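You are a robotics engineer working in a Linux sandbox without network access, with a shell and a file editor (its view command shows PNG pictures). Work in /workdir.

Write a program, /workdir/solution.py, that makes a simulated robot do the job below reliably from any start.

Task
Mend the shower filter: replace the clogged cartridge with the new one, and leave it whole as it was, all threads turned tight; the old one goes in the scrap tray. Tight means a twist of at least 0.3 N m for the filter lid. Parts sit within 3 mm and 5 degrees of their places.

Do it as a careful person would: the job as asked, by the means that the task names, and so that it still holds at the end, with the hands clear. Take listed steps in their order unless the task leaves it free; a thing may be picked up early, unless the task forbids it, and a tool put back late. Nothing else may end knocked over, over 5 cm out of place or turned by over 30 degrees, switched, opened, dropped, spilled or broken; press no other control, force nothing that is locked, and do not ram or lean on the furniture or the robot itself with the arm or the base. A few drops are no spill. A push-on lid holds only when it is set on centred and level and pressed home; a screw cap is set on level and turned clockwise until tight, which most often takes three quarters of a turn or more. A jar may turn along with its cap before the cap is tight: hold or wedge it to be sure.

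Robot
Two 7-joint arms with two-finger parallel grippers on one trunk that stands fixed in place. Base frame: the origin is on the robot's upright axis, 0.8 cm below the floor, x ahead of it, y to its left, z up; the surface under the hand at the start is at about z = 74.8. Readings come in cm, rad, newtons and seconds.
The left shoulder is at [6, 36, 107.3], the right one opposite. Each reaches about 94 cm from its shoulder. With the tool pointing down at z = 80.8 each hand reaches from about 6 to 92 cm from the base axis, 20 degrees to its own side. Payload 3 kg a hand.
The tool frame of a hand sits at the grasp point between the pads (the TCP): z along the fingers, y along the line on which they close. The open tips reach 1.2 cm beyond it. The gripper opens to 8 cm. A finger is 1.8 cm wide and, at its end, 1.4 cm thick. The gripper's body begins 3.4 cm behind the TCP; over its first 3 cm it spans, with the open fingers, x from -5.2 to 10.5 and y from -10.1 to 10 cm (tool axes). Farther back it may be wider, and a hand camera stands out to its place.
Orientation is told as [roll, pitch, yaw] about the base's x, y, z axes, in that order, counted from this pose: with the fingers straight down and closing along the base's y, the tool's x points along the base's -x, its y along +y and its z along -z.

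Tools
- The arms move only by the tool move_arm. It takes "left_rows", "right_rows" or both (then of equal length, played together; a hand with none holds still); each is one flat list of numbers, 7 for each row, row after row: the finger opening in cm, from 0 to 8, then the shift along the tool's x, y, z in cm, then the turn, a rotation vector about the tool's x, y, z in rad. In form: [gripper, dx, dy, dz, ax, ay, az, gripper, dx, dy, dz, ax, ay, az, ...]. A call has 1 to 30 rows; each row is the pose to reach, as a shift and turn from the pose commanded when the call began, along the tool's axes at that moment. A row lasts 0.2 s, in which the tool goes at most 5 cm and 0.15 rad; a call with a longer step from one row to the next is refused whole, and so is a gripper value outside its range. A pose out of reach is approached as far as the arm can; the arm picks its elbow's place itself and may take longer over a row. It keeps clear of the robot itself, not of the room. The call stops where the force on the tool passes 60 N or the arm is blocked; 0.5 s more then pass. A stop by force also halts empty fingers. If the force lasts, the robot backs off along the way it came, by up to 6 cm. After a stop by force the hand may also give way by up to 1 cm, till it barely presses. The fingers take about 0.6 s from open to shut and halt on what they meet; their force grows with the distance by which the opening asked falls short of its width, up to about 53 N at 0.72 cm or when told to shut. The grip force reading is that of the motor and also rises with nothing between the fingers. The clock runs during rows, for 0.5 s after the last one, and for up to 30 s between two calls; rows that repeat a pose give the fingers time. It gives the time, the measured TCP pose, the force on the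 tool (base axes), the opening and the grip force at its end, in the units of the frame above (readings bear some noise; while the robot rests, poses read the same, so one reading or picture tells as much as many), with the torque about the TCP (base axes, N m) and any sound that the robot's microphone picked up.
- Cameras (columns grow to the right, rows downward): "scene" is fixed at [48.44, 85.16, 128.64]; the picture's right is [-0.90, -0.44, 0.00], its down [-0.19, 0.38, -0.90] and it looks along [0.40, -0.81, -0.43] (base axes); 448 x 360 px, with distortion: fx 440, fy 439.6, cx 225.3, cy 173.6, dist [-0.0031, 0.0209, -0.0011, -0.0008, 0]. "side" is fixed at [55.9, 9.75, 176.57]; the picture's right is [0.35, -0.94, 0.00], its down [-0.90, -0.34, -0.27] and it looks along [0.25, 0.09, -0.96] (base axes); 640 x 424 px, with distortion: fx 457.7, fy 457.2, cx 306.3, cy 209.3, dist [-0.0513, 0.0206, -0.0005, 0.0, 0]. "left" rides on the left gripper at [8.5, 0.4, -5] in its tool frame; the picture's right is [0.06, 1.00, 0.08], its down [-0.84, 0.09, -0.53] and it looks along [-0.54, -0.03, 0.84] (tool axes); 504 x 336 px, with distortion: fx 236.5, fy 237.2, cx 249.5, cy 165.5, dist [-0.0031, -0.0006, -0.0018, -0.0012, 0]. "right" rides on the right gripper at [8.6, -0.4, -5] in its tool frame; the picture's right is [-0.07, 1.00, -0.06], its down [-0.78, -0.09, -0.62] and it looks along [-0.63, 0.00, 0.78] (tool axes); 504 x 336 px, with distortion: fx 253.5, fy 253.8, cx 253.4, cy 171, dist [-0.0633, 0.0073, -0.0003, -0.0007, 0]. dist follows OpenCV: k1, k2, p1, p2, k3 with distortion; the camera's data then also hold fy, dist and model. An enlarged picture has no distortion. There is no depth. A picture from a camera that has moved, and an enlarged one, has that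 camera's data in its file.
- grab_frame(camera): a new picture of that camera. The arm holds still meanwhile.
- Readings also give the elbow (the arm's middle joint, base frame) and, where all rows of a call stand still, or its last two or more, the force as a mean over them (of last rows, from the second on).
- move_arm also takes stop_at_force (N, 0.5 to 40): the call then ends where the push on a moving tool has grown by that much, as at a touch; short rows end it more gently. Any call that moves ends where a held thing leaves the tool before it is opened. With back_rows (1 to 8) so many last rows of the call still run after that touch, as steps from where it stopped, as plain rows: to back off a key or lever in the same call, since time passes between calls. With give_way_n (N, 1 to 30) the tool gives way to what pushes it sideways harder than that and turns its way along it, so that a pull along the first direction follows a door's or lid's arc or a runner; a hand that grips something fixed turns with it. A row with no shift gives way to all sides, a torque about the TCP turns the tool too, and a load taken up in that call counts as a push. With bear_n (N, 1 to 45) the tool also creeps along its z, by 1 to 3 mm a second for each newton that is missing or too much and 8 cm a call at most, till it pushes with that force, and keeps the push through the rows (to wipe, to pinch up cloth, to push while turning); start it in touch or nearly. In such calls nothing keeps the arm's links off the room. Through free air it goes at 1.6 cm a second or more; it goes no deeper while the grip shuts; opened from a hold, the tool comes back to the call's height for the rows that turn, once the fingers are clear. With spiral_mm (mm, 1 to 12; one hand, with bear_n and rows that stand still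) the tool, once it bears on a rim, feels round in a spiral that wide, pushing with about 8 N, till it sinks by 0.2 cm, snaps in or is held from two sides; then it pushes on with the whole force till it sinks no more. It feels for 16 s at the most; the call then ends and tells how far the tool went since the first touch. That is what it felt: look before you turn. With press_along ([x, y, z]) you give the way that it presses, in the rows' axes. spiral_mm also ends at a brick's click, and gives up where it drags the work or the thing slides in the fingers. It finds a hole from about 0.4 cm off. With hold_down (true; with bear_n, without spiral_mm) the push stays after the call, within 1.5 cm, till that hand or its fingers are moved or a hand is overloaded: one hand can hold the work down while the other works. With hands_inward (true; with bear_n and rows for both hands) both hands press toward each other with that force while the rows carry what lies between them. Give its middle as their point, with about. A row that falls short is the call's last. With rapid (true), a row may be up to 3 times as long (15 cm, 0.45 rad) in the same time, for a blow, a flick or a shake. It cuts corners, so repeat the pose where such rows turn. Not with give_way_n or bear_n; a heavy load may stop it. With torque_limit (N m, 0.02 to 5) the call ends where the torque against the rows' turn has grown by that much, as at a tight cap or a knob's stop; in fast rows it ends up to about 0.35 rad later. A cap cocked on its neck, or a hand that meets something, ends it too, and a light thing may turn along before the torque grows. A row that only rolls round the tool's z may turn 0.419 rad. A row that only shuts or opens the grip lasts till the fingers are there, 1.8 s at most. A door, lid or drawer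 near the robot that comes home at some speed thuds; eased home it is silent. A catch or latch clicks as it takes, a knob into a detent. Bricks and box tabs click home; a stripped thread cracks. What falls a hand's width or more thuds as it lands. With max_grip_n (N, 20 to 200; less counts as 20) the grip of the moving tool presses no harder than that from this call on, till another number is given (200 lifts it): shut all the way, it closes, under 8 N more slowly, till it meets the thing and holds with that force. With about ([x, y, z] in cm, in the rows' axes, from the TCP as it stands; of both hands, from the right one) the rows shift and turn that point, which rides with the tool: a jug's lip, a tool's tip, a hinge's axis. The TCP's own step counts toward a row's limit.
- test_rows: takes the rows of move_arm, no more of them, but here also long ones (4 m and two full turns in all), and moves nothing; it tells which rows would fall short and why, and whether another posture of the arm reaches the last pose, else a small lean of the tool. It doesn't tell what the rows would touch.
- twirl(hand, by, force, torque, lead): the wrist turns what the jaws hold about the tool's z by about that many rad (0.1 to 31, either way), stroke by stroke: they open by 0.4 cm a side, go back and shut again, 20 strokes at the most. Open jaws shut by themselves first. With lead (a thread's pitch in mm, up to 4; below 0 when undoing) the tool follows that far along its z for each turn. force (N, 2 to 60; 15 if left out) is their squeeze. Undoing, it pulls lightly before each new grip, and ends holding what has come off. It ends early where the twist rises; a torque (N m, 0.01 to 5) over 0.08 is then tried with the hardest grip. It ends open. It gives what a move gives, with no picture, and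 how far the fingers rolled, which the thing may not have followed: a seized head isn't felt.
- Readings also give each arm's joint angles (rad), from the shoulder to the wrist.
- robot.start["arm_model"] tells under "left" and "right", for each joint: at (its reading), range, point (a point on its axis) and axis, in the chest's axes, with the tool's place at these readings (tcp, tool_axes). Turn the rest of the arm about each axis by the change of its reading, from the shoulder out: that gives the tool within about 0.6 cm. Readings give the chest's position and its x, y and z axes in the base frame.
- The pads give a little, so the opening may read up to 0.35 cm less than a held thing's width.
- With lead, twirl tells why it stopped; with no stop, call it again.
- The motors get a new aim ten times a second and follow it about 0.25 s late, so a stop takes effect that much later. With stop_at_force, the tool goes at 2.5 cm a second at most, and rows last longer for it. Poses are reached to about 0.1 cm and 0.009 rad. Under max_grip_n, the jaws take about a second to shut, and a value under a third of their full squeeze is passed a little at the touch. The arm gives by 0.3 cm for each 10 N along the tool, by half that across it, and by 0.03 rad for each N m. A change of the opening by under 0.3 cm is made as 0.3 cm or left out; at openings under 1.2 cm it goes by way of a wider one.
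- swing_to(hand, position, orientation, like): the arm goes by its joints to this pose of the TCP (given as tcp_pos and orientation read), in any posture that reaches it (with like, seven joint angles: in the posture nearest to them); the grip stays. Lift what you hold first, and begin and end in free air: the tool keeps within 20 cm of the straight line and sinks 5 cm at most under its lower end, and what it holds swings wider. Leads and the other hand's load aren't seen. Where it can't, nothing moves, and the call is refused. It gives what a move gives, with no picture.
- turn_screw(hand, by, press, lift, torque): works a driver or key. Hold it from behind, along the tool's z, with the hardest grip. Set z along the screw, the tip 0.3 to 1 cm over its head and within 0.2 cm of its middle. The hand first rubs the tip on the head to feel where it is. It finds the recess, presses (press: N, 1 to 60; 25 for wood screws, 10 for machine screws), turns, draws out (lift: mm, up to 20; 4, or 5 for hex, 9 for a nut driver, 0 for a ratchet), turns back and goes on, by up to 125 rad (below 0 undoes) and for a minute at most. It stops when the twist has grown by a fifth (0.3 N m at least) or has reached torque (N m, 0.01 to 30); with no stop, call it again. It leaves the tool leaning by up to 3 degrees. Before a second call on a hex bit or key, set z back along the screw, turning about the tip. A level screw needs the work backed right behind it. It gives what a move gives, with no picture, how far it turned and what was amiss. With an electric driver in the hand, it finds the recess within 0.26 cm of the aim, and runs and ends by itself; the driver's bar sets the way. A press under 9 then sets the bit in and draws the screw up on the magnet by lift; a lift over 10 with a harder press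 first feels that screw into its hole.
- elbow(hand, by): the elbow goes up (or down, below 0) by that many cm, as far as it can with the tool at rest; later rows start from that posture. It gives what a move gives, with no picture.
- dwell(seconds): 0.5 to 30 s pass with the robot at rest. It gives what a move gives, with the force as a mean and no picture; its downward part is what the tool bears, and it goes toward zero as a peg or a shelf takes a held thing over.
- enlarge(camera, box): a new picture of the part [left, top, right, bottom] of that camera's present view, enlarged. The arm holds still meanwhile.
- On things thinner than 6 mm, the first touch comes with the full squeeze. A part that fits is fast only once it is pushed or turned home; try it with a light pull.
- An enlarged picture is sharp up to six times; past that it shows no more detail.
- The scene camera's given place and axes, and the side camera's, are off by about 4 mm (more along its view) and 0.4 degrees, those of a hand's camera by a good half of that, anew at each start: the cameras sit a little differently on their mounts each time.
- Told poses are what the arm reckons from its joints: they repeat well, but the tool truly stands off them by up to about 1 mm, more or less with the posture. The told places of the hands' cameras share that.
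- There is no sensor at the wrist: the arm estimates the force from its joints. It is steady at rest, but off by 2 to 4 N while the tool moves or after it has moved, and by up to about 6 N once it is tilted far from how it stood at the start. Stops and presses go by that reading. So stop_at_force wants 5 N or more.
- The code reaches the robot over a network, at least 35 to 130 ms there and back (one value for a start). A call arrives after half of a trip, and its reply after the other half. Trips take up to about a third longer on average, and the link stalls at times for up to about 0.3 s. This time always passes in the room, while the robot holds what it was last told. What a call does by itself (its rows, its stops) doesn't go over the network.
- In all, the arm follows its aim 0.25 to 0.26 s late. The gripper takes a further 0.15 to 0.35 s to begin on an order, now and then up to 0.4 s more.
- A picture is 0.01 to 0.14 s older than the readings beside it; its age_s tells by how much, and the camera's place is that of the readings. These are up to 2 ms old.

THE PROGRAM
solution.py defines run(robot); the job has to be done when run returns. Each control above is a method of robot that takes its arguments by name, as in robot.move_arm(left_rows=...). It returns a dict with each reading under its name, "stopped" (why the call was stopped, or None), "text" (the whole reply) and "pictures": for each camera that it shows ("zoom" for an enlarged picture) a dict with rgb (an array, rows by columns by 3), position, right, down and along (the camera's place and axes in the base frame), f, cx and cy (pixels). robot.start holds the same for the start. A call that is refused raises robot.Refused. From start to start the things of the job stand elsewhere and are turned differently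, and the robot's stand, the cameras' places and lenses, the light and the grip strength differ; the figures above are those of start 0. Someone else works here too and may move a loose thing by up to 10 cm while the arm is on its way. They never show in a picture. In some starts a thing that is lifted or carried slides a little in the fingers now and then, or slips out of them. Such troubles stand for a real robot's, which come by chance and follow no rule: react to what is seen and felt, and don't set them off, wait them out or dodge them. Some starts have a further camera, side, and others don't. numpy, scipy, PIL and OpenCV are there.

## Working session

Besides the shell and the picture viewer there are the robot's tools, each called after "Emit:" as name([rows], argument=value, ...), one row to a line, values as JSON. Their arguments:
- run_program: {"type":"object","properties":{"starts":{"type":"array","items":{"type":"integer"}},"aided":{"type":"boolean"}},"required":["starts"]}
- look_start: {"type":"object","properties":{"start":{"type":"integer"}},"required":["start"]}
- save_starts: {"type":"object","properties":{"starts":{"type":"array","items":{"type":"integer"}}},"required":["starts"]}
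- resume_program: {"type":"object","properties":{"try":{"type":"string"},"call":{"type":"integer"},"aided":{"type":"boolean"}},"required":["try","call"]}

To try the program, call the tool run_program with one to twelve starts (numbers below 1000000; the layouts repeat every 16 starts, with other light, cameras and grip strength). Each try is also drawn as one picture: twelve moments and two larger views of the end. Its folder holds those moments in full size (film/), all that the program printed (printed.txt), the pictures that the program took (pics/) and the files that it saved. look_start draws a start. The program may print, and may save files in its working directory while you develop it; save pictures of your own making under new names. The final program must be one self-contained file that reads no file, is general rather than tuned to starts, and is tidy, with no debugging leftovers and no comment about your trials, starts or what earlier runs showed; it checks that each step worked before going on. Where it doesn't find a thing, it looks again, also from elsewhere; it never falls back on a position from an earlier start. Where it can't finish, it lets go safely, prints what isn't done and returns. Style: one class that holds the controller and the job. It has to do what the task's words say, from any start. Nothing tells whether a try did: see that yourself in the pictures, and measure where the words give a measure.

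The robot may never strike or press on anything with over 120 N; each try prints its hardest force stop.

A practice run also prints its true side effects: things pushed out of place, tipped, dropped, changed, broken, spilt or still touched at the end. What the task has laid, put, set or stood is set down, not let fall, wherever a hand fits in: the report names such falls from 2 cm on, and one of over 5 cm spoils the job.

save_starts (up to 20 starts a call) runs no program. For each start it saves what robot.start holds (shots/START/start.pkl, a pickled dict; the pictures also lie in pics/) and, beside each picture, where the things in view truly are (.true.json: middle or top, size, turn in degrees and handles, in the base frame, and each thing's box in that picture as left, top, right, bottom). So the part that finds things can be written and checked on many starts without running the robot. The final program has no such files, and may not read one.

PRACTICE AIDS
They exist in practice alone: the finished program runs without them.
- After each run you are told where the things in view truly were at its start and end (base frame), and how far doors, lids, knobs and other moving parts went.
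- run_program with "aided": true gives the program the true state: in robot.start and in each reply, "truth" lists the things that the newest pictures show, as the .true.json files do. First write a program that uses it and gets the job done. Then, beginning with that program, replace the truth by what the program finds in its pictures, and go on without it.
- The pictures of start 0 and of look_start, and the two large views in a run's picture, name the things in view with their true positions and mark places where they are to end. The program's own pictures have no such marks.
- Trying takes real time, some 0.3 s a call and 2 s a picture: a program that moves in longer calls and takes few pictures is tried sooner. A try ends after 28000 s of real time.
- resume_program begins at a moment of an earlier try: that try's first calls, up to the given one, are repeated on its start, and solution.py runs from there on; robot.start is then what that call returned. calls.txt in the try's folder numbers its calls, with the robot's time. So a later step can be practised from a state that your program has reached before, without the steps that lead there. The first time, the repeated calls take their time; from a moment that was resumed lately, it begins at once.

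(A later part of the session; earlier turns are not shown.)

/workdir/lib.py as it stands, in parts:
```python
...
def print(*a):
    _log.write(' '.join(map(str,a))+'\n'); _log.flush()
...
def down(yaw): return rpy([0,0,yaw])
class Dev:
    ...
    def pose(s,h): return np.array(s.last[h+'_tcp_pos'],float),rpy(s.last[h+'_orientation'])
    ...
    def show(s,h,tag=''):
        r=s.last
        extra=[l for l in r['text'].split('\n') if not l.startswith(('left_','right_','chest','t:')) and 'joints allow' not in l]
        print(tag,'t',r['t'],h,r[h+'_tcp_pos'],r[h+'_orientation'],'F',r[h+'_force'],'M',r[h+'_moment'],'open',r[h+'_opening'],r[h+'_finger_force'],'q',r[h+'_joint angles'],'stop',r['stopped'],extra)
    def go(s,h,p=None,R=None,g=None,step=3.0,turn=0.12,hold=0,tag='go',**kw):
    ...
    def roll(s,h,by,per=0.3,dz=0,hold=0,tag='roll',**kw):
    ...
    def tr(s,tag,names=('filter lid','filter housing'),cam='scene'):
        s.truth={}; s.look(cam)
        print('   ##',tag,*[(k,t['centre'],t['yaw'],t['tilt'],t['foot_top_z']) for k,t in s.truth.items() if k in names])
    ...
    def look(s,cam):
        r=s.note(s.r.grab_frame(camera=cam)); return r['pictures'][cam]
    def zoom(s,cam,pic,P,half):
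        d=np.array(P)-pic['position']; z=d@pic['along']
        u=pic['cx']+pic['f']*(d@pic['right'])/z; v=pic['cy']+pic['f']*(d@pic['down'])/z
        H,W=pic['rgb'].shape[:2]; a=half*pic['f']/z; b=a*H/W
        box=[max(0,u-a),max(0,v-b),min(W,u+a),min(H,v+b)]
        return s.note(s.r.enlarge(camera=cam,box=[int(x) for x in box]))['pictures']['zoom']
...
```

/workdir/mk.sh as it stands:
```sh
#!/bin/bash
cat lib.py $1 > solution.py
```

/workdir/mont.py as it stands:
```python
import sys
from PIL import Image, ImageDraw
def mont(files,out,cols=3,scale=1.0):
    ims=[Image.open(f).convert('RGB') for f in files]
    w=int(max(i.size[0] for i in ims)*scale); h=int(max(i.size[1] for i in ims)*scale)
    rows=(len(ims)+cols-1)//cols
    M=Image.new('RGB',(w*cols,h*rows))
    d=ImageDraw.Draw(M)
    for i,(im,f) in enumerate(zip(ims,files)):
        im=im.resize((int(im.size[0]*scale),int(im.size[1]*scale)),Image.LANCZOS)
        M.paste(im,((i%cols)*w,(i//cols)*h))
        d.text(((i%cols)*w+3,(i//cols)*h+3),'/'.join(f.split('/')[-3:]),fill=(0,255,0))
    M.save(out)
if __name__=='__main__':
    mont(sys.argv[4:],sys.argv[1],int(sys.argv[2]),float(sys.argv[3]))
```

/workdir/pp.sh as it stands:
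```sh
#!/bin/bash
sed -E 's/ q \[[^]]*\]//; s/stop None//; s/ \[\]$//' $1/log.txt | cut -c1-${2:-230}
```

View /workdir/v/a.png

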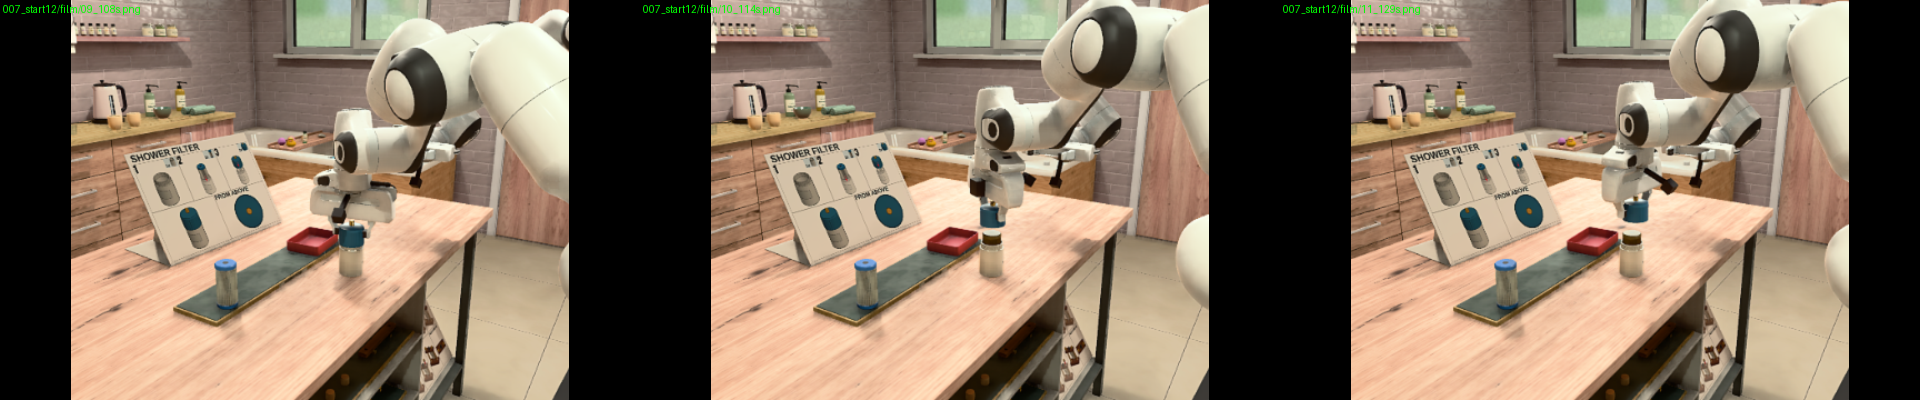

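```bash
cd /workdir && grep -n " 124.0 s" runs/007_start12/calls.txt; cat > e6.py <<'EOF'
def run(robot):
    d=Dev(robot)
    h='left'
    def L():
        d.truth={}; d.look('scene'); t=d.truth['filter lid']; p,R=d.pose(h)
        return np.round(R.T@(np.array(t['centre'])-p),2),t['yaw'],t['tilt']
    p=d.cmd[h][0].copy()
    d.go(h,g=7,hold=1); print('## opened 7',L())
    d.go(h,g=0,hold=1,max_grip_n=20); print('## shut',L())
    d.go(h,g=8,hold=1); print('## opened 8',L())
    d.go(h,p+[0,0,0.0],down(0.3)); print('## turned',L())
    d.go(h,p+[0,0,0.0],down(-0.3)); print('## turned',L())
    d.go(h,p+[0,0,0.0],down(0)); print('## turned',L())
    d.go(h,p+[0,0,-0.4]); print('## down',L())
    d.go(h,p+[0,0,0.5]); print('## up',L())
    d.go(h,p+[0,0,1.5]); print('## up',L())
    d.go(h,p)
    a=0
    for F,dz in ((200,0),(20,0),(200,0.7)):
        for k in range(10):
            a+=0.037
            d.go(h,p+[0,0,dz],down(a))
            r=d.go(h,g=0,hold=3,max_grip_n=F); w=r['left_opening'],r['left_finger_force']
            d.go(h,g=8,hold=1); print('## cycle',F,dz,w,L())
EOF
./mk.sh e6.py
```

```text
85:85 124.0 s move_arm
```

Emit:
resume_program(try="007_start12", call=85, aided=true)

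```text
start 12: the program ran to its end; ended at 269 s after 139 calls; force stops 0; side effects: filter housing was pushed out of place; picture: runs/008_start12/film.png
truly, at the start (base frame, cm): new cartridge middle [77.1, 31.0, 80.8], turned 141.0 degrees; filter lid middle [79.7, 14.2, 85.8], turned -74.0 degrees; scrap tray top [83.2, -5.8, 76.4], turned 100.0 degrees; filter housing middle [79.7, 14.2, 80.1], turned -74.0 degrees
truly, at the end (base frame, cm): new cartridge middle [77.1, 31.0, 80.8], turned 141.0 degrees; filter lid middle [65.8, 13.6, 77.7], turned -59.0 degrees; clogged cartridge middle [67.1, 0.1, 80.4], turned -37.0 degrees; scrap tray top [83.2, -5.8, 76.4], turned 100.0 degrees; filter housing middle [67.1, 0.1, 78.9], turned -37.0 degrees; shower filter kit board middle [82.0, 11.6, 75.5], turned -85.0 degrees; scrap tray middle [83.2, -5.8, 77.5], turned 100.0 degrees; dowel cap middle [63.4, 13.4, 50.0], turned -85.0 degrees; dowel cap middle [64.0, 6.6, 50.0], turned -85.0 degrees; sauna pail kit board middle [74.4, 10.9, 49.2], turned -85.0 degrees; pail handle middle [66.7, -13.3, 50.4], turned -85.0 degrees
```

```bash
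cd /workdir && R=$(ls -d runs/*/ | tail -1); grep "##" $R/log.txt
```

```text
## opened 7 (array([-0.03, -0.51,  0.19]), -70.0, 1)
## shut (array([-0.03, -0.01,  0.18]), -70.0, 1)
## opened 8 (array([-0.03, -1.01,  0.19]), -70.0, 1)
## turned (array([ 0.04, -0.97,  0.22]), -54.0, 1)
## turned (array([-0.07, -1.04,  0.22]), -88.0, 1)
## turned (array([ 0.03, -0.97,  0.21]), -71.0, 1)
## down (array([ 0.01, -0.96,  0.09]), -71.0, 4)
## up (array([-0.02, -1.04,  0.28]), -71.0, 2)
## up (array([ 0.05, -0.97,  0.19]), -71.0, 2)
## cycle 200 0 (5.97, 40.1) (array([ 0.03, -0.99,  0.24]), -68.0, 2)
## cycle 200 0 (5.97, 39.6) (array([ 0.34, -0.67,  0.33]), -60.0, 0)
## cycle 200 0 (6.0, 40.0) (array([ 0.3 , -0.07,  0.35]), -59.0, 0)
## cycle 200 0 (6.04, 40.1) (array([ 0.31, -0.05,  0.36]), -59.0, 0)
## cycle 200 0 (6.0, 39.3) (array([ 0.32, -0.06,  0.32]), -59.0, 0)
## cycle 200 0 (5.97, 40.4) (array([ 0.31, -0.03,  0.32]), -58.0, 0)
## cycle 200 0 (6.0, 40.0) (array([ 0.31, -0.02,  0.32]), -58.0, 0)
## cycle 200 0 (6.04, 39.7) (array([ 0.33, -0.03,  0.31]), -58.0, 0)
## cycle 200 0 (6.04, 40.0) (array([ 0.33, -0.02,  0.3 ]), -58.0, 0)
## cycle 200 0 (6.04, 40.1) (array([ 0.32, -0.02,  0.3 ]), -58.0, 0)
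## cycle 20 0 (6.04, 20.1) (array([ 0.36, -0.08,  0.31]), -58.0, 0)
## cycle 20 0 (6.0, 19.6) (array([ 0.38, -0.08,  0.31]), -58.0, 0)
## cycle 20 0 (6.0, 19.0) (array([ 0.4 , -0.08,  0.31]), -58.0, 0)
## cycle 20 0 (5.97, 17.7) (array([ 0.36, -0.03,  0.28]), -58.0, 0)
## cycle 20 0 (5.93, 18.9) (array([ 0.35, -0.01,  0.26]), -59.0, 0)
## cycle 20 0 (5.97, 19.0) (array([ 0.37, -0.01,  0.27]), -59.0, 0)
## cycle 20 0 (6.0, 20.1) (array([ 0.4 , -0.03,  0.28]), -59.0, 0)
## cycle 20 0 (6.0, 20.3) (array([ 0.42, -0.02,  0.29]), -58.0, 0)
## cycle 20 0 (6.04, 19.9) (array([0.41, 0.01, 0.3 ]), -58.0, 0)
## cycle 20 0 (6.04, 19.5) (array([0.41, 0.03, 0.3 ]), -58.0, 0)
## cycle 200 0.7 (6.0, 39.8) (array([ 0.43, -0.  ,  0.97]), -59.0, 0)
## cycle 200 0.7 (5.97, 40.1) (array([ 0.46, -0.01,  0.96]), -59.0, 0)
## cycle 200 0.7 (5.97, 39.6) (array([0.43, 0.02, 0.95]), -59.0, 0)
## cycle 200 0.7 (5.97, 39.5) (array([0.41, 0.02, 0.94]), -59.0, 0)
## cycle 200 0.7 (5.93, 39.5) (array([0.46, 0.11, 0.98]), -59.0, 0)
## cycle 200 0.7 (5.93, 39.7) (array([ 0.41, -0.05,  0.98]), -59.0, 0)
## cycle 200 0.7 (5.93, 40.3) (array([ 0.42, -0.04,  0.97]), -59.0, 0)
## cycle 200 0.7 (5.97, 40.3) (array([ 0.4 , -0.03,  0.97]), -59.0, 0)
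## cycle 200 0.7 (5.97, 39.8) (array([ 0.41, -0.01,  0.96]), -59.0, 0)
## cycle 200 0.7 (6.0, 40.3) (array([0.44, 0.01, 0.97]), -59.0, 0)
```

```bash
cd /workdir && tail -1 runs/008_start12/calls.txt; cat > e7.py <<'EOF'
def tilt(yaw,a):
    return down(yaw)@Rot.from_rotvec([0,-a,0]).as_matrix()
def run(robot):
    d=Dev(robot); sc=d.look('scene')
    C=('clogged cartridge','filter housing','new cartridge')
    d.go('left',d.cmd['left'][0]+[0,0,14]); d.go('left',[62,28,102],down(0))
    h='right'
    c=np.array([67.1,0.1]); top=85.2
    d.go(h,[64,-15,102],down(0.4))
    R=tilt(0.4,0.35); print(R[:,2])
    d.go(h,[*c,top+5],R)
    p=d.look(h); d.zoom(h,p,[*c,top-1],6)
    d.go(h,[*c,top-0.9],step=1,stop_at_force=8)
    d.go(h,g=0,hold=2,max_grip_n=25)
    d.go(h,[*c,top+0.5],step=0.3,hold=2); d.tr('pull',C)
    d.go(h,[*c,top+8],step=1.5,hold=2); d.tr('out',C)
    d.look(h)
    d.go(h,[82.5,-6.5,top+8],step=2)
    d.go(h,[82.5,-6.5,top+1.2],step=2,stop_at_force=8)
    d.go(h,[82.5,-6.5,top-1],step=0.2,stop_at_force=6)
    d.go(h,g=8,hold=2); d.tr('tray',C)
    d.go(h,d.cmd[h][0]+[-3,0,8]); d.go(h,[62,-25,102],down(0))
    h='left'; n=np.array([77.1,31.0]); top=85.6
    d.go(h,[*c,92],down(0)); p=d.look(h); d.zoom(h,p,[*c,82],6)
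    d.go(h,[*n,top+8],down(0)); p=d.look(h); d.zoom(h,p,[*n,top-3],8)
    d.go(h,[*n,top-0.7],step=1.5,stop_at_force=8)
    d.go(h,g=0,hold=2,max_grip_n=25)
    d.go(h,[*n,top+7.5],step=2); d.go(h,[*c,top+7.5],step=2)
    d.look(h); d.tr('over',C)
    d.go(h,[*c,83.5],step=0.4,stop_at_force=6); d.tr('in',C)
    d.go(h,d.cmd[h][0]-[0,0,1.0],step=0.2,hold=2); d.tr('pushed',C)
    d.go(h,d.cmd[h][0]+[0,0,1.0],step=0.2,hold=2)
    d.go(h,g=8,hold=2); d.tr('free',C)
    d.go(h,[*c,92])
    l=np.array([65.8,13.6]); g=74.8+5.8-2.7
    d.go(h,[*l,88],down(1.1)); d.go(h,[*l,g],step=1.5,stop_at_force=8)
    d.go(h,g=0,hold=2,max_grip_n=25)
    d.go(h,[*l,90]); d.go(h,[*c,90]); d.go(h,[*c,84],step=0.3,stop_at_force=6); d.tr('lid on')
    for k in range(4):
        p=d.cmd[h][0]; d.go(h,p-[0,0,0.4])
        for j in range(2):
            d.roll(h,2.4,0.25,dz=0.115); d.tr('stroke')
        d.go(h,d.cmd[h][0]+[0,0,0.4])
        if k==3: break
        d.go(h,g=8,hold=1); d.roll(h,-4.8,0.4); d.go(h,g=0,hold=2)
EOF
./mk.sh e7.py
```

```text
224 269.3 s grab_frame
```

Emit:
resume_program(try="008_start12", call=224, aided=true)

```text
start 12: the program ran to its end; ended at 405 s after 81 calls; force stops 0; side effects: filter housing was pushed out of place; picture: runs/009_start12/film.png
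truly, at the start (base frame, cm): new cartridge middle [77.1, 31.0, 80.8], turned 141.0 degrees; filter lid middle [79.7, 14.2, 85.8], turned -74.0 degrees; scrap tray top [83.2, -5.8, 76.4], turned 100.0 degrees; filter housing middle [79.7, 14.2, 80.1], turned -74.0 degrees
truly, at the end (base frame, cm): new cartridge middle [68.0, -2.8, 77.1], turned -2.0 degrees; filter lid middle [61.7, 22.0, 77.7], turned -60.0 degrees; clogged cartridge middle [82.4, -6.4, 82.0], turned -36.0 degrees; scrap tray top [83.2, -5.8, 76.4], turned 100.0 degrees; filter housing middle [82.4, -6.4, 80.5], turned -36.0 degrees; scrap tray middle [83.2, -5.8, 77.5], turned 100.0 degrees; shower filter kit board middle [82.0, 11.6, 75.5], turned -85.0 degrees; dowel cap middle [64.0, 6.6, 50.0], turned -85.0 degrees; pail handle middle [66.7, -13.3, 50.4], turned -85.0 degrees; dowel cap middle [63.4, 13.4, 50.0], turned -85.0 degrees; sauna pail kit board middle [74.4, 10.9, 49.2], turned -85.0 degrees
```

```bash
cd /workdir && R=$(ls -d runs/*/ | tail -1); ./pp.sh $R 200 | sed 's/filter //g; s/stop stopped.*/STOP/' | grep -v "open [78]\.[09]" | cut -c1-250; ls $R/pics/*.png | grep -v scene | xargs -n1 basename | tail -9| tr '\n' ' '; python3 mont.py v/a.png 4 0.95 $(ls $R/pics/*.png | grep -v scene | tail -8)
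```

```text
[ 0.3158298   0.1335307  -0.93937271]
go t 285.1 right [67.13, 0.17, 84.35] [0.002, -0.352, 0.396] F [-1.6, -2.7, 1.5] M [0.14, -0.01, 0.11] open 4.37 23.1 
go t 287.1 right [67.18, 0.14, 85.75] [0.002, -0.352, 0.396] F [0.1, -1.4, -2.6] M [0.11, 0.22, -0.02] open 4.37 23.9 
   ## pull ('new cartridge', [77.1, 31.0, 80.8], 141.0, 0, [76.1, 85.6]) ('clogged cartridge', [67.0, 0.2, 81.8], -36.0, 0, [77.1, 86.6]) ('housing', [67.0, 0.2, 80.3], -36.0, 0, [76.2, 84.3])
go t 289.2 right [67.11, 0.09, 93.27] [0.002, -0.353, 0.398] F [0.7, -3.0, -3.4] M [0.29, 0.21, 0.09] open 4.37 22.8 
   ## out ('new cartridge', [77.1, 31.0, 80.8], 141.0, 0, [76.1, 85.6]) ('clogged cartridge', [67.0, 0.1, 89.3], -36.0, 0, [84.6, 94.1]) ('housing', [67.0, 0.1, 87.8], -36.0, 0, [83.8, 91.8])
go t 291.8 right [82.5, -6.48, 93.26] [0.004, -0.354, 0.396] F [1.0, -2.1, -2.1] M [0.16, 0.22, 0.12] open 4.37 23.9 
go t 295.1 right [82.54, -6.53, 86.42] [0.002, -0.354, 0.396] F [0.0, -0.8, -2.6] M [0.14, 0.19, 0.08] open 4.37 23.4 
go t 296.9 right [82.57, -6.52, 85.93] [0.002, -0.354, 0.396] F [0.0, -3.2, 0.8] M [0.39, 0.23, 0.18] open 4.37 23.7 STOP
   ## tray ('new cartridge', [77.1, 31.0, 80.8], 141.0, 0, [76.1, 85.6]) ('clogged cartridge', [82.4, -6.4, 82.0], -36.0, 0, [77.3, 86.7]) ('housing', [82.4, -6.4, 80.5], -36.0, 0, [76.4, 84.5]
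go t 314.8 left [77.06, 30.99, 84.94] [-0.005, -0.005, 0.003] F [0.3, -0.5, -0.3] M [0.07, -0.11, 0.21] open 4.33 22.3 
go t 316.4 left [76.99, 30.96, 93.17] [-0.003, -0.004, 0.003] F [-1.1, -1.4, -1.7] M [0.21, -0.17, -0.03] open 4.33 22.2 
go t 320.4 left [67.03, 0.09, 93.24] [-0.003, -0.005, 0.003] F [0.3, 0.9, -1.9] M [0.04, -0.01, 0.07] open 4.33 21.8 
   ## over ('new cartridge', [67.1, 0.1, 89.1], 141.0, 0, [84.4, 93.9]) ('clogged cartridge', [82.4, -6.4, 82.0], -36.0, 0, [77.3, 86.7]) ('housing', [82.4, -6.4, 80.5], -36.0, 0, [76.4, 84.5])
go t 325.9 left [67.12, 0.02, 83.7] [-0.003, -0.005, 0.003] F [-0.8, -0.3, -1.1] M [0.08, -0.24, 0.23] open 4.33 22.1 
   ## in ('new cartridge', [67.2, 0.0, 79.6], 141.0, 0, [74.8, 84.3]) ('clogged cartridge', [82.4, -6.4, 82.0], -36.0, 0, [77.3, 86.7]) ('housing', [82.4, -6.4, 80.5], -36.0, 0, [76.4, 84.5])
go t 328.0 left [67.24, -0.02, 83.73] [-0.002, -0.007, 0.005] F [-6.0, 3.5, 16.6] M [0.18, -0.04, 0.22] open 4.33 22.0 
   ## pushed ('new cartridge', [67.3, 0.0, 79.6], 141.0, 1, [74.8, 84.4]) ('clogged cartridge', [82.4, -6.4, 82.0], -36.0, 0, [77.3, 86.7]) ('housing', [82.4, -6.4, 80.5], -36.0, 0, [76.4, 84.5
go t 330.2 left [67.18, 0.0, 83.71] [-0.003, -0.007, 0.003] F [-0.4, 0.0, -0.6] M [0.08, -0.14, 0.2] open 4.33 22.0 
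   ## free ('new cartridge', [67.1, 0.0, 79.6], 141.0, 0, [74.8, 84.3]) ('clogged cartridge', [82.4, -6.4, 82.0], -36.0, 0, [77.3, 86.7]) ('housing', [82.4, -6.4, 80.5], -36.0, 0, [76.4, 84.5])
go t 344.3 left [65.85, 13.49, 77.97] [-0.009, -0.002, 1.102] F [-0.9, -1.2, -0.5] M [0.23, -0.07, 0.22] open 0.0 0.0 
go t 345.9 left [65.78, 13.59, 90.05] [-0.009, -0.002, 1.102] F [-0.8, -0.2, -1.5] M [0.12, -0.28, -0.02] open 0.0 0.0 
go t 347.5 left [67.08, 0.06, 90.12] [-0.007, -0.003, 1.103] F [-1.0, -0.6, -1.1] M [0.13, -0.11, 0.18] open 0.0 0.0 
go t 351.6 left [67.07, -0.02, 85.56] [-0.007, -0.002, 1.102] F [0.4, -0.6, -0.2] M [0.13, -0.03, 0.26] open 0.0 0.1 STOP
   ## lid on ('lid', [61.7, 22.0, 77.7], -60.0, 0, [74.8, 80.6]) ('housing', [82.4, -6.4, 80.5], -36.0, 0, [76.4, 84.5])
go t 352.5 left [67.18, -0.0, 85.56] [-0.009, -0.002, 1.102] F [-0.5, 0.8, 6.3] M [0.07, 0.12, 0.16] open 0.04 0.5 
roll t 355.1 left [67.26, -0.05, 85.55] [0.005, -0.005, -1.299] F [-0.7, -1.3, 5.9] M [0.06, 0.0, 0.11] open 0.0 0.1 
   ## stroke ('lid', [61.7, 22.0, 77.7], -60.0, 0, [74.8, 80.6]) ('housing', [82.4, -6.4, 80.5], -36.0, 0, [76.4, 84.5])
roll t 357.8 left [67.22, -0.07, 85.55] [0.0, 0.011, 2.585] F [-2.4, 0.0, 9.2] M [0.2, -0.1, 0.04] open 0.0 0.0 
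   ## stroke ('lid', [61.7, 22.0, 77.7], -60.0, 0, [74.8, 80.6]) ('housing', [82.4, -6.4, 80.5], -36.0, 0, [76.4, 84.5])
go t 358.7 left [67.19, -0.01, 85.55] [0.0, 0.009, 2.585] F [-1.3, -1.2, 2.5] M [0.14, -0.13, 0.1] open 0.0 0.2 
go t 366.8 left [67.37, -0.1, 86.26] [-0.014, 0.003, 1.105] F [0.8, -0.4, 3.4] M [0.13, -0.07, -0.13] open 0.0 0.1 STOP
go t 367.6 left [67.46, -0.15, 86.2] [-0.019, 0.004, 1.105] F [1.2, -0.6, 8.8] M [0.16, -0.18, -0.06] open 0.0 0.0 
roll t 370.2 left [67.47, -0.21, 86.3] [0.014, -0.012, -1.299] F [-0.8, -1.7, 13.6] M [0.23, 0.04, -0.01] open 0.0 0.2 
   ## stroke ('lid', [61.7, 22.0, 77.7], -60.0, 0, [74.8, 80.6]) ('housing', [82.4, -6.4, 80.5], -36.0, 0, [76.4, 84.5])
roll t 373.0 left [67.35, -0.3, 86.08] [0.004, 0.023, 2.58] F [-0.2, -3.0, 11.4] M [0.09, 0.06, 0.05] open 0.0 0.1 
   ## stroke ('lid', [61.7, 22.0, 77.7], -60.0, 0, [74.8, 80.6]) ('housing', [82.4, -6.4, 80.5], -36.0, 0, [76.4, 84.5])
go t 373.9 left [67.32, -0.2, 86.12] [0.005, 0.017, 2.581] F [0.1, -1.8, 6.7] M [0.17, -0.09, 0.16] open 0.0 0.1 
go t 382.9 left [67.29, -0.03, 85.69] [-0.009, 0.002, 1.101] F [0.0, -0.9, -1.7] M [0.12, 0.06, 0.09] open 0.0 30.5 
go t 383.7 left [67.31, -0.05, 85.25] [-0.009, 0.002, 1.101] F [-0.3, -1.0, -1.9] M [0.12, -0.2, -0.04] open 0.0 31.1 
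roll t 386.3 left [67.34, -0.07, 85.2] [0.007, -0.007, -1.299] F [-0.2, -1.0, -0.1] M [0.15, -0.14, -0.02] open 0.0 31.4 
   ## stroke ('lid', [61.7, 22.0, 77.7], -60.0, 0, [74.8, 80.6]) ('housing', [82.4, -6.4, 80.5], -36.0, 0, [76.4, 84.5])
roll t 389.0 left [67.26, -0.08, 85.09] [0.0, 0.011, 2.58] F [-0.4, -1.1, -0.2] M [0.12, -0.19, 0.1] open 0.0 31.3 
   ## stroke ('lid', [61.7, 22.0, 77.7], -60.0, 0, [74.8, 80.6]) ('housing', [82.4, -6.4, 80.5], -36.0, 0, [76.4, 84.5])
go t 389.9 left [67.3, -0.08, 85.46] [0.0, 0.01, 2.587] F [-0.7, -1.3, -0.6] M [0.35, -0.05, 0.01] open 0.0 30.5 
go t 398.4 left [67.29, -0.1, 85.46] [-0.014, 0.004, 1.107] F [-0.7, -0.5, -0.9] M [0.14, -0.02, 0.18] open 0.0 0.0 
go t 399.2 left [67.3, -0.09, 85.12] [-0.014, 0.004, 1.107] F [0.0, -0.3, -0.8] M [0.06, -0.17, 0.13] open 0.0 0.2 
roll t 401.8 left [67.3, -0.01, 84.97] [0.007, -0.009, -1.304] F [-0.6, -0.3, -0.8] M [0.08, -0.17, 0.09] open 0.0 0.1 
   ## stroke ('lid', [61.7, 22.0, 77.7], -60.0, 0, [74.8, 80.6]) ('housing', [82.4, -6.4, 80.5], -36.0, 0, [76.4, 84.5])
roll t 404.5 left [67.34, -0.01, 84.87] [0.002, 0.014, 2.581] F [-1.0, -0.3, -1.6] M [0.08, -0.14, 0.15] open 0.0 0.1 
   ## stroke ('lid', [61.7, 22.0, 77.7], -60.0, 0, [74.8, 80.6]) ('housing', [82.4, -6.4, 80.5], -36.0, 0, [76.4, 84.5])
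go t 405.4 left [67.34, -0.02, 85.27] [0.001, 0.014, 2.588] F [-1.2, 0.3, -1.5] M [-0.09, -0.1, -0.12] open 0.0 0.1 
268_right.png 269_zoom.png 277_right.png 286_left.png 287_zoom.png 289_left.png 290_zoom.png 296_left.png 
```

View /workdir/v/a.png

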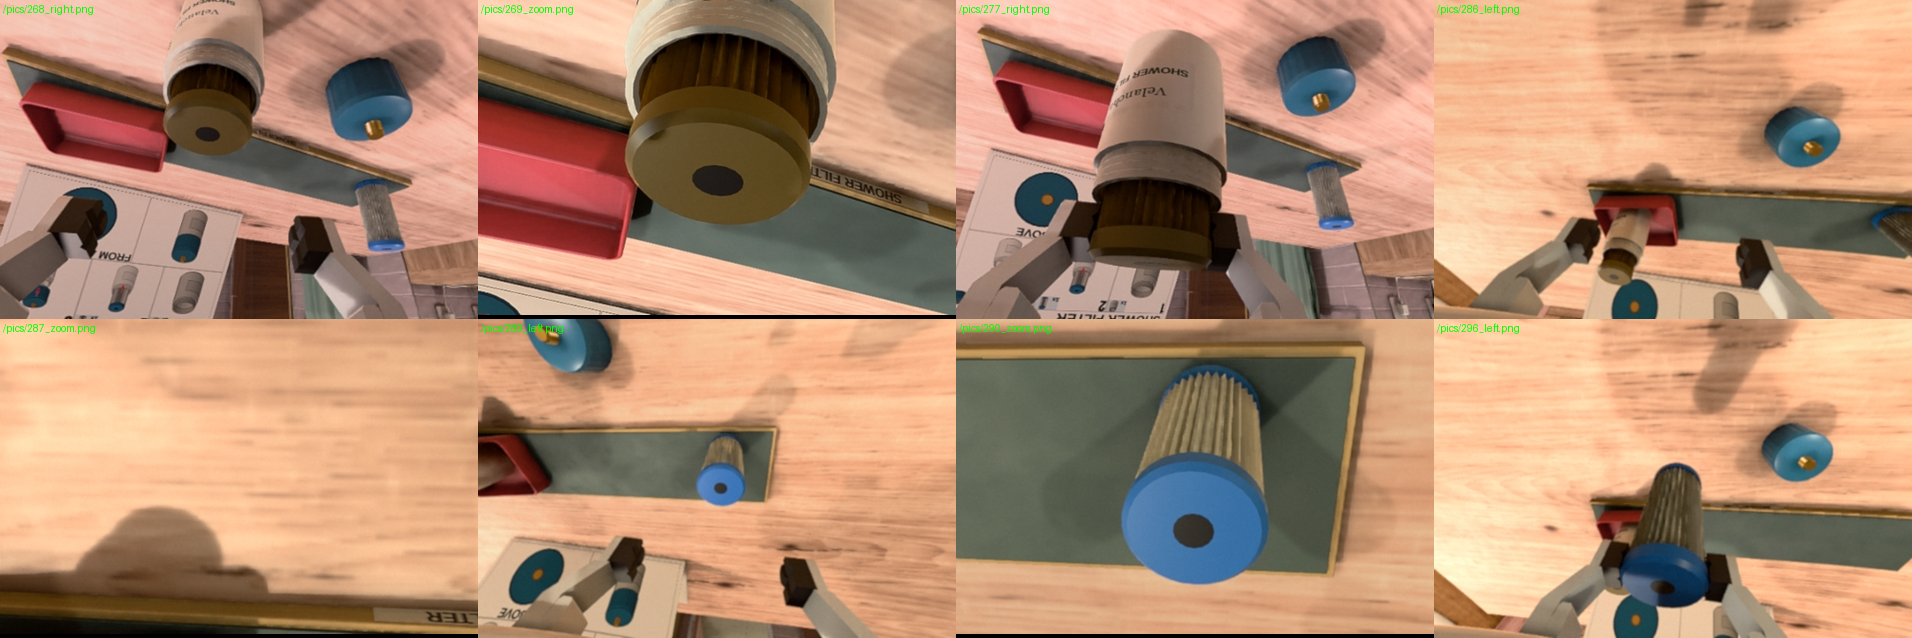

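```bash
cd /workdir && cat > e8.py <<'EOF'
def tilt(yaw,a):
    return down(yaw)@Rot.from_rotvec([0,-a,0]).as_matrix()
def side(s): return Rot.from_euler('x',-s*np.pi/2).as_matrix()@down(-s*np.pi/2)
def run(robot):
    d=Dev(robot); sc=d.look('scene')
    C=('clogged cartridge','filter housing','new cartridge')
    T=74.8; HB=13
    d.go('left',d.cmd['left'][0]+[0,0,14]); d.go('left',[67,28,102],down(0))
    d.go('left',[67,20,102],side(1))
    h='right'; o='left'
    c=np.array([67.1,0.1]); top=85.2; rim=82.9
    d.go(h,[64,-15,102],down(0.0))
    d.go(h,[*c,top+5]); d.go(h,[*c,rim+0.2],step=1,stop_at_force=8)
    d.go(h,g=0,hold=2,max_grip_n=25)
    d.go(h,[*c,rim+0.2+HB+5],step=2)
    zh=T+HB+5+1.8
    d.go(o,[67.1,12,zh]); d.look(o); d.go(o,[67.1,0.4,zh],step=1.5,stop_at_force=8)
    d.go(o,g=0,hold=2,max_grip_n=200); d.tr('held',C)
    d.go(h,g=8,hold=1); d.go(h,[*c,top+HB+5+3])
    R=tilt(0.6,0.35); d.go(h,R=R)
    d.go(h,[*c,top+HB+5-0.9],step=1,stop_at_force=8)
    d.go(h,g=0,hold=2,max_grip_n=200)
    for k in range(10):
        d.go(h,d.cmd[h][0]+[0,0,0.3],hold=2); d.show(o,'     holder')
    d.tr('pulled',C)
    d.go(h,[*c,top+HB+5+8],step=1.5); d.tr('out',C)
    d.go(h,[82.5,-6.5,top+HB+5+8],step=2)
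    d.go(h,[82.5,-6.5,top+1.2],step=2,stop_at_force=8)
    d.go(h,[82.5,-6.5,top-1],step=0.2,stop_at_force=6)
    d.go(h,g=8,hold=2); d.tr('tray',C)
    d.go(h,d.cmd[h][0]+[-3,0,8]); d.go(h,[75,-8,108],down(0)); d.go(h,[*c,rim+HB+5+6]); p=d.look(h); d.zoom(h,p,[*c,rim+HB+4],5)
    d.go(h,[*c,rim+HB+5+0.2],step=1,stop_at_force=8)
    d.go(h,g=0,hold=2,max_grip_n=25)
    d.go(o,g=8,hold=1); d.go(o,[67,14,zh]); d.go(o,[64,25,104]); d.go(o,R=down(0))
    d.go(h,[*c,rim+1.0]); d.go(h,[*c,rim-1],step=0.2,stop_at_force=6); d.go(h,g=8,hold=1); d.tr('down',C)
    d.go(h,[*c,95]); d.go(h,[62,-25,102],down(0))
    h='left'; n=np.array([77.1,31.0]); top=85.6
    d.go(h,[*c,92],down(0)); p=d.look(h); d.zoom(h,p,[*c,82],6)
    d.go(h,[*n,top+8],down(0)); d.tr('new',C); n=np.array(d.truth['new cartridge']['centre'][:2])
    d.go(h,[*n,top+8],down(0))
    d.go(h,[*n,top-0.7],step=1.5,stop_at_force=8)
    d.go(h,g=0,hold=2,max_grip_n=200)
    d.go(h,[*n,top+7.5],step=2); d.go(h,[*c,top+7.5],step=2)
    d.tr('over',C)
    d.go(h,[*c,83.5],step=0.4,stop_at_force=6); d.tr('in',C)
    for k in range(8):
        r=d.go(h,d.cmd[h][0]-[0,0,0.3],hold=2)
        if r['left_force'][2]>45: break
    d.tr('pushed',C)
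    d.go(h,[*c,d.pose(h)[0][2]],step=0.3,hold=2)
    d.go(h,g=8,hold=2); d.tr('free',C)
    d.go(h,[*c,92])
EOF
./mk.sh e8.py
```

```text
(no output)
```

Emit:
resume_program(try="008_start12", call=224, aided=true)

```text
start 12: the program ran to its end; ended at 405 s after 80 calls; force stops 0; side effects: filter housing was pushed out of place; filter new is still touched; picture: runs/010_start12/film.png
truly, at the start (base frame, cm): new cartridge middle [77.1, 31.0, 80.8], turned 141.0 degrees; filter lid middle [79.7, 14.2, 85.8], turned -74.0 degrees; scrap tray top [83.2, -5.8, 76.4], turned 100.0 degrees; filter housing middle [79.7, 14.2, 80.1], turned -74.0 degrees
truly, at the end (base frame, cm): new cartridge middle [67.6, -0.9, 87.4], turned 143.0 degrees; filter lid middle [65.8, 13.6, 77.7], turned -59.0 degrees; clogged cartridge middle [82.5, -6.5, 81.2], turned -37.0 degrees; scrap tray top [83.2, -5.8, 76.4], turned 100.0 degrees; filter housing middle [66.8, 3.5, 78.9], turned -27.0 degrees; scrap tray middle [83.2, -5.8, 77.5], turned 100.0 degrees; shower filter kit board middle [82.0, 11.6, 75.5], turned -85.0 degrees; dowel cap middle [64.0, 6.6, 50.0], turned -85.0 degrees; pail handle middle [66.7, -13.3, 50.4], turned -85.0 degrees; dowel cap middle [63.4, 13.4, 50.0], turned -85.0 degrees
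```

```bash
cd /workdir && R=$(ls -d runs/*/ | tail -1); ./pp.sh $R 400 | sed "s/filter //g; s/stop stopped.*/STOP/; s/ cartridge//g; s/('new', \[77.1, 31.0, 80.8\], 141.0, 0, \[76.1, 85.6\])//" | grep -v "open [78]\.[09]" | cut -c1-200; tail -1 $R/calls.txt; python3 mont.py v/a.png 3 1.1 $(ls $R/pics/*.png | grep -v scene | tail -5) $(ls $R/pics/*scene.png | tail -9 | head -1)
```

```text
go t 290.2 right [67.11, 0.15, 83.17] [0.0, -0.003, -0.005] F [-0.2, -2.0, -0.3] M [0.29, 0.12, 0.13] open 5.21 23.6 
go t 292.6 right [67.16, 0.09, 101.07] [0.0, -0.003, -0.004] F [0.2, -2.2, -3.0] M [0.24, 0.1, 0.13] open 5.21 22.3 
go t 301.4 left [67.05, 0.36, 94.63] [1.593, -1.567, 3.121] F [-0.7, -0.7, 0.5] M [0.22, 0.13, 0.03] open 5.7 40.3 
   ## held  ('clogged', [67.1, 0.1, 98.4], -37.0, 0, [93.7, 103.2]) ('housing', [67.1, 0.1, 96.9], -37.0, 0, [92.8, 100.9])
go t 309.6 right [67.16, 0.1, 102.33] [0.0, -0.353, 0.597] F [0.6, -2.1, -0.5] M [0.22, 0.24, 0.11] open 4.41 40.2 
go t 310.8 right [67.2, 0.11, 102.46] [-0.002, -0.353, 0.597] F [0.0, -1.8, -3.7] M [0.12, 0.22, 0.04] open 4.41 40.4 
     holder t 310.8 left [67.06, 0.39, 94.72] [1.822, -1.566, 2.892] F [-1.0, 0.5, 3.7] M [0.27, 0.18, 0.07] open 5.7 40.1 
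go t 312.0 right [67.18, 0.11, 102.72] [0.0, -0.351, 0.597] F [-0.4, -1.3, -6.7] M [0.17, 0.06, -0.09] open 4.41 39.9 
     holder t 312.0 left [67.08, 0.38, 94.78] [1.817, -1.565, 2.897] F [-0.5, 0.3, 4.5] M [0.22, 0.18, 0.12] open 5.7 39.6 
go t 313.2 right [67.13, 0.05, 103.08] [0.0, -0.353, 0.597] F [0.5, -1.7, -4.9] M [0.13, 0.2, 0.1] open 4.41 39.9 
     holder t 313.2 left [67.06, 0.35, 94.77] [1.827, -1.566, 2.887] F [-0.7, 0.0, 4.4] M [0.28, -0.01, 0.01] open 5.7 39.8 
go t 314.4 right [67.15, 0.08, 103.55] [0.0, -0.353, 0.597] F [2.8, -0.1, -6.6] M [-0.04, 0.46, -0.03] open 4.41 40.0 
     holder t 314.4 left [67.07, 0.37, 94.78] [1.819, -1.566, 2.896] F [-0.3, 0.0, 4.4] M [0.32, 0.02, 0.04] open 5.7 39.8 
go t 315.6 right [67.09, 0.1, 103.83] [-0.002, -0.354, 0.597] F [0.1, -2.1, -5.2] M [0.12, 0.12, 0.01] open 4.41 39.5 
     holder t 315.6 left [67.05, 0.37, 94.76] [1.848, -1.565, 2.866] F [-1.0, -0.1, 3.9] M [0.37, 0.07, 0.09] open 5.7 39.9 
go t 316.8 right [67.15, 0.13, 104.06] [0.0, -0.352, 0.597] F [1.1, -0.9, -4.9] M [0.02, 0.26, 0.07] open 4.41 40.2 
     holder t 316.8 left [67.07, 0.37, 94.78] [1.827, -1.566, 2.887] F [-0.7, -0.1, 4.7] M [0.35, 0.08, 0.07] open 5.7 39.8 
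go t 318.0 right [67.09, 0.07, 104.39] [0.0, -0.352, 0.597] F [-0.3, -2.1, -5.5] M [0.1, 0.12, 0.04] open 4.41 40.0 
     holder t 318.0 left [67.06, 0.35, 94.78] [1.806, -1.565, 2.908] F [-0.9, -0.6, 4.6] M [0.29, 0.19, 0.11] open 5.7 39.8 
go t 319.2 right [67.16, 0.1, 104.75] [0.0, -0.352, 0.597] F [-0.3, -3.5, -6.8] M [0.41, 0.12, 0.09] open 4.41 39.7 
     holder t 319.2 left [67.08, 0.37, 94.78] [1.826, -1.565, 2.889] F [-0.5, -0.4, 4.7] M [0.31, 0.22, 0.12] open 5.7 39.6 
go t 320.4 right [67.09, 0.06, 105.01] [0.0, -0.352, 0.597] F [0.4, -2.6, -6.9] M [0.4, 0.1, 0.07] open 4.41 39.8 
     holder t 320.4 left [67.06, 0.35, 94.78] [1.832, -1.565, 2.881] F [-0.9, -0.4, 4.6] M [0.27, 0.09, 0.13] open 5.7 39.8 
go t 321.6 right [67.13, 0.08, 105.29] [0.0, -0.352, 0.597] F [-0.8, -0.8, -5.1] M [0.06, 0.15, -0.04] open 4.41 39.7 
     holder t 321.6 left [67.07, 0.36, 94.78] [1.834, -1.565, 2.88] F [-0.6, -0.4, 4.6] M [0.28, 0.1, 0.12] open 5.7 39.3 
   ## pulled  ('clogged', [67.0, 0.1, 101.3], -37.0, 0, [96.6, 106.1]) ('housing', [67.1, 0.1, 97.0], -37.0, 0, [93.0, 101.0])
go t 323.1 right [67.13, 0.09, 111.41] [0.0, -0.352, 0.597] F [-0.5, -0.9, -1.2] M [0.15, 0.11, -0.02] open 4.41 40.3 
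   ## out  ('clogged', [67.0, 0.1, 107.4], -37.0, 0, [102.7, 112.2]) ('housing', [67.1, 0.1, 96.8], -37.0, 0, [92.8, 100.9])
go t 325.6 right [82.51, -6.56, 111.38] [0.0, -0.354, 0.597] F [0.7, -1.4, -1.2] M [0.05, 0.29, 0.01] open 4.41 40.3 
go t 336.1 right [82.6, -6.6, 86.67] [0.0, -0.354, 0.595] F [0.6, -1.6, -0.1] M [0.15, 0.25, 0.06] open 4.41 40.2  ['the right forearm leant on something, up to 9 N']
go t 339.2 right [82.63, -6.6, 85.26] [0.0, -0.353, 0.595] F [-0.6, -4.0, 0.5] M [0.41, 0.14, 0.16] open 4.41 40.2 STOP
   ## tray  ('clogged', [82.5, -6.5, 81.2], -37.0, 0, [76.4, 85.9]) ('housing', [67.3, 1.5, 95.7], -38.0, 14, [90.9, 100.5])
go t 352.9 right [67.0, 0.12, 100.98] [-0.004, 0.002, -0.014] F [0.7, -1.9, 0.3] M [0.05, 0.1, -0.38] open 0.65 33.9 
go t 363.4 right [66.94, 0.17, 83.82] [-0.002, 0.002, 0.0] F [0.5, -0.4, 2.4] M [0.06, 0.26, 0.09] open 0.42 24.6 
go t 364.8 right [66.98, 0.09, 83.71] [-0.002, 0.002, 0.0] F [-0.1, -2.8, -0.8] M [0.36, 0.07, 0.11] open 0.42 24.2 STOP
   ## down  ('clogged', [82.5, -6.5, 81.2], -37.0, 0, [76.4, 85.9]) ('housing', [66.9, 3.6, 78.9], -27.0, 0, [74.8, 82.9])
   ## new  ('clogged', [82.5, -6.5, 81.2], -37.0, 0, [76.4, 85.9]) ('housing', [66.9, 3.6, 78.9], -27.0, 0, [74.8, 82.9])
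go t 382.6 left [76.92, 32.04, 84.2] [0.005, -0.002, 0.011] F [-1.4, 0.3, -2.2] M [0.01, -0.21, 0.23] open 4.6 39.8 
go t 384.2 left [76.87, 32.05, 92.32] [0.005, 0.0, 0.012] F [0.1, 0.2, -2.2] M [-0.02, -0.02, 0.2] open 4.6 39.2 
go t 388.2 left [67.3, 1.03, 92.07] [0.007, -0.002, 0.012] F [0.4, 0.6, -1.2] M [-0.06, 0.13, -0.02] open 4.6 38.9 
   ## over ('new', [67.5, 0.6, 88.9], 142.0, 7, [83.9, 94.0]) ('clogged', [82.5, -6.5, 81.2], -37.0, 0, [76.4, 85.9]) ('housing', [66.9, 3.6, 78.9], -27.0, 0, [74.8, 82.9])
go t 389.9 left [67.29, 0.95, 90.87] [0.007, -0.002, 0.01] F [-0.5, -1.2, -0.3] M [0.32, -0.08, 0.21] open 4.52 36.5 STOP
   ## in ('new', [67.5, 0.6, 87.8], 142.0, 6, [82.8, 92.8]) ('clogged', [82.5, -6.5, 81.2], -37.0, 0, [76.4, 85.9]) ('housing', [66.9, 3.6, 78.9], -27.0, 0, [74.8, 82.9])
go t 391.2 left [67.25, 0.98, 90.85] [0.005, -0.004, 0.011] F [-1.1, -1.4, 3.1] M [0.18, -0.09, 0.16] open 4.52 36.6 
go t 392.4 left [67.3, 0.85, 90.82] [0.004, -0.007, 0.01] F [-1.6, -1.9, 7.9] M [0.06, -0.11, 0.14] open 4.48 35.5 
go t 393.6 left [67.36, 0.78, 90.77] [-0.002, -0.009, 0.008] F [-2.5, -3.7, 11.8] M [0.04, -0.03, 0.13] open 4.45 33.6 
go t 394.8 left [67.35, 0.67, 90.69] [-0.002, -0.009, 0.008] F [-3.5, -4.5, 14.6] M [-0.07, -0.12, 0.14] open 4.41 32.9 
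go t 396.5 left [67.32, 0.6, 90.63] [0.0, -0.012, 0.005] F [-3.3, -5.4, 18.2] M [0.03, -0.05, 0.01] open 4.41 39.8 
go t 397.7 left [67.34, 0.6, 90.63] [0.004, -0.014, 0.007] F [-4.3, -4.9, 23.3] M [0.14, 0.01, 0.04] open 4.41 39.8 
go t 398.9 left [67.37, 0.56, 90.6] [0.004, -0.014, 0.007] F [-5.1, -4.8, 28.0] M [0.28, 0.1, 0.14] open 4.41 39.7 
go t 400.1 left [67.45, 0.51, 90.56] [0.0, -0.016, 0.012] F [-4.9, -4.3, 31.1] M [0.2, 0.14, 0.03] open 4.41 40.1 
   ## pushed ('new', [67.7, 0.4, 87.7], 143.0, 1, [82.9, 92.4]) ('clogged', [82.5, -6.5, 81.2], -37.0, 0, [76.4, 85.9]) ('housing', [66.9, 3.6, 78.9], -26.0, 0, [74.8, 82.9])
go t 402.8 left [67.09, 0.26, 90.62] [0.005, 0.0, 0.016] F [-0.5, 0.3, -1.9] M [0.06, 0.02, 0.14] open 4.41 39.9 
   ## free ('new', [67.4, -0.9, 87.4], 143.0, 11, [82.1, 92.6]) ('clogged', [82.5, -6.5, 81.2], -37.0, 0, [76.4, 85.9]) ('housing', [66.8, 3.5, 78.9], -27.0, 0, [74.8, 82.9])
304 405.3 s move_arm
```

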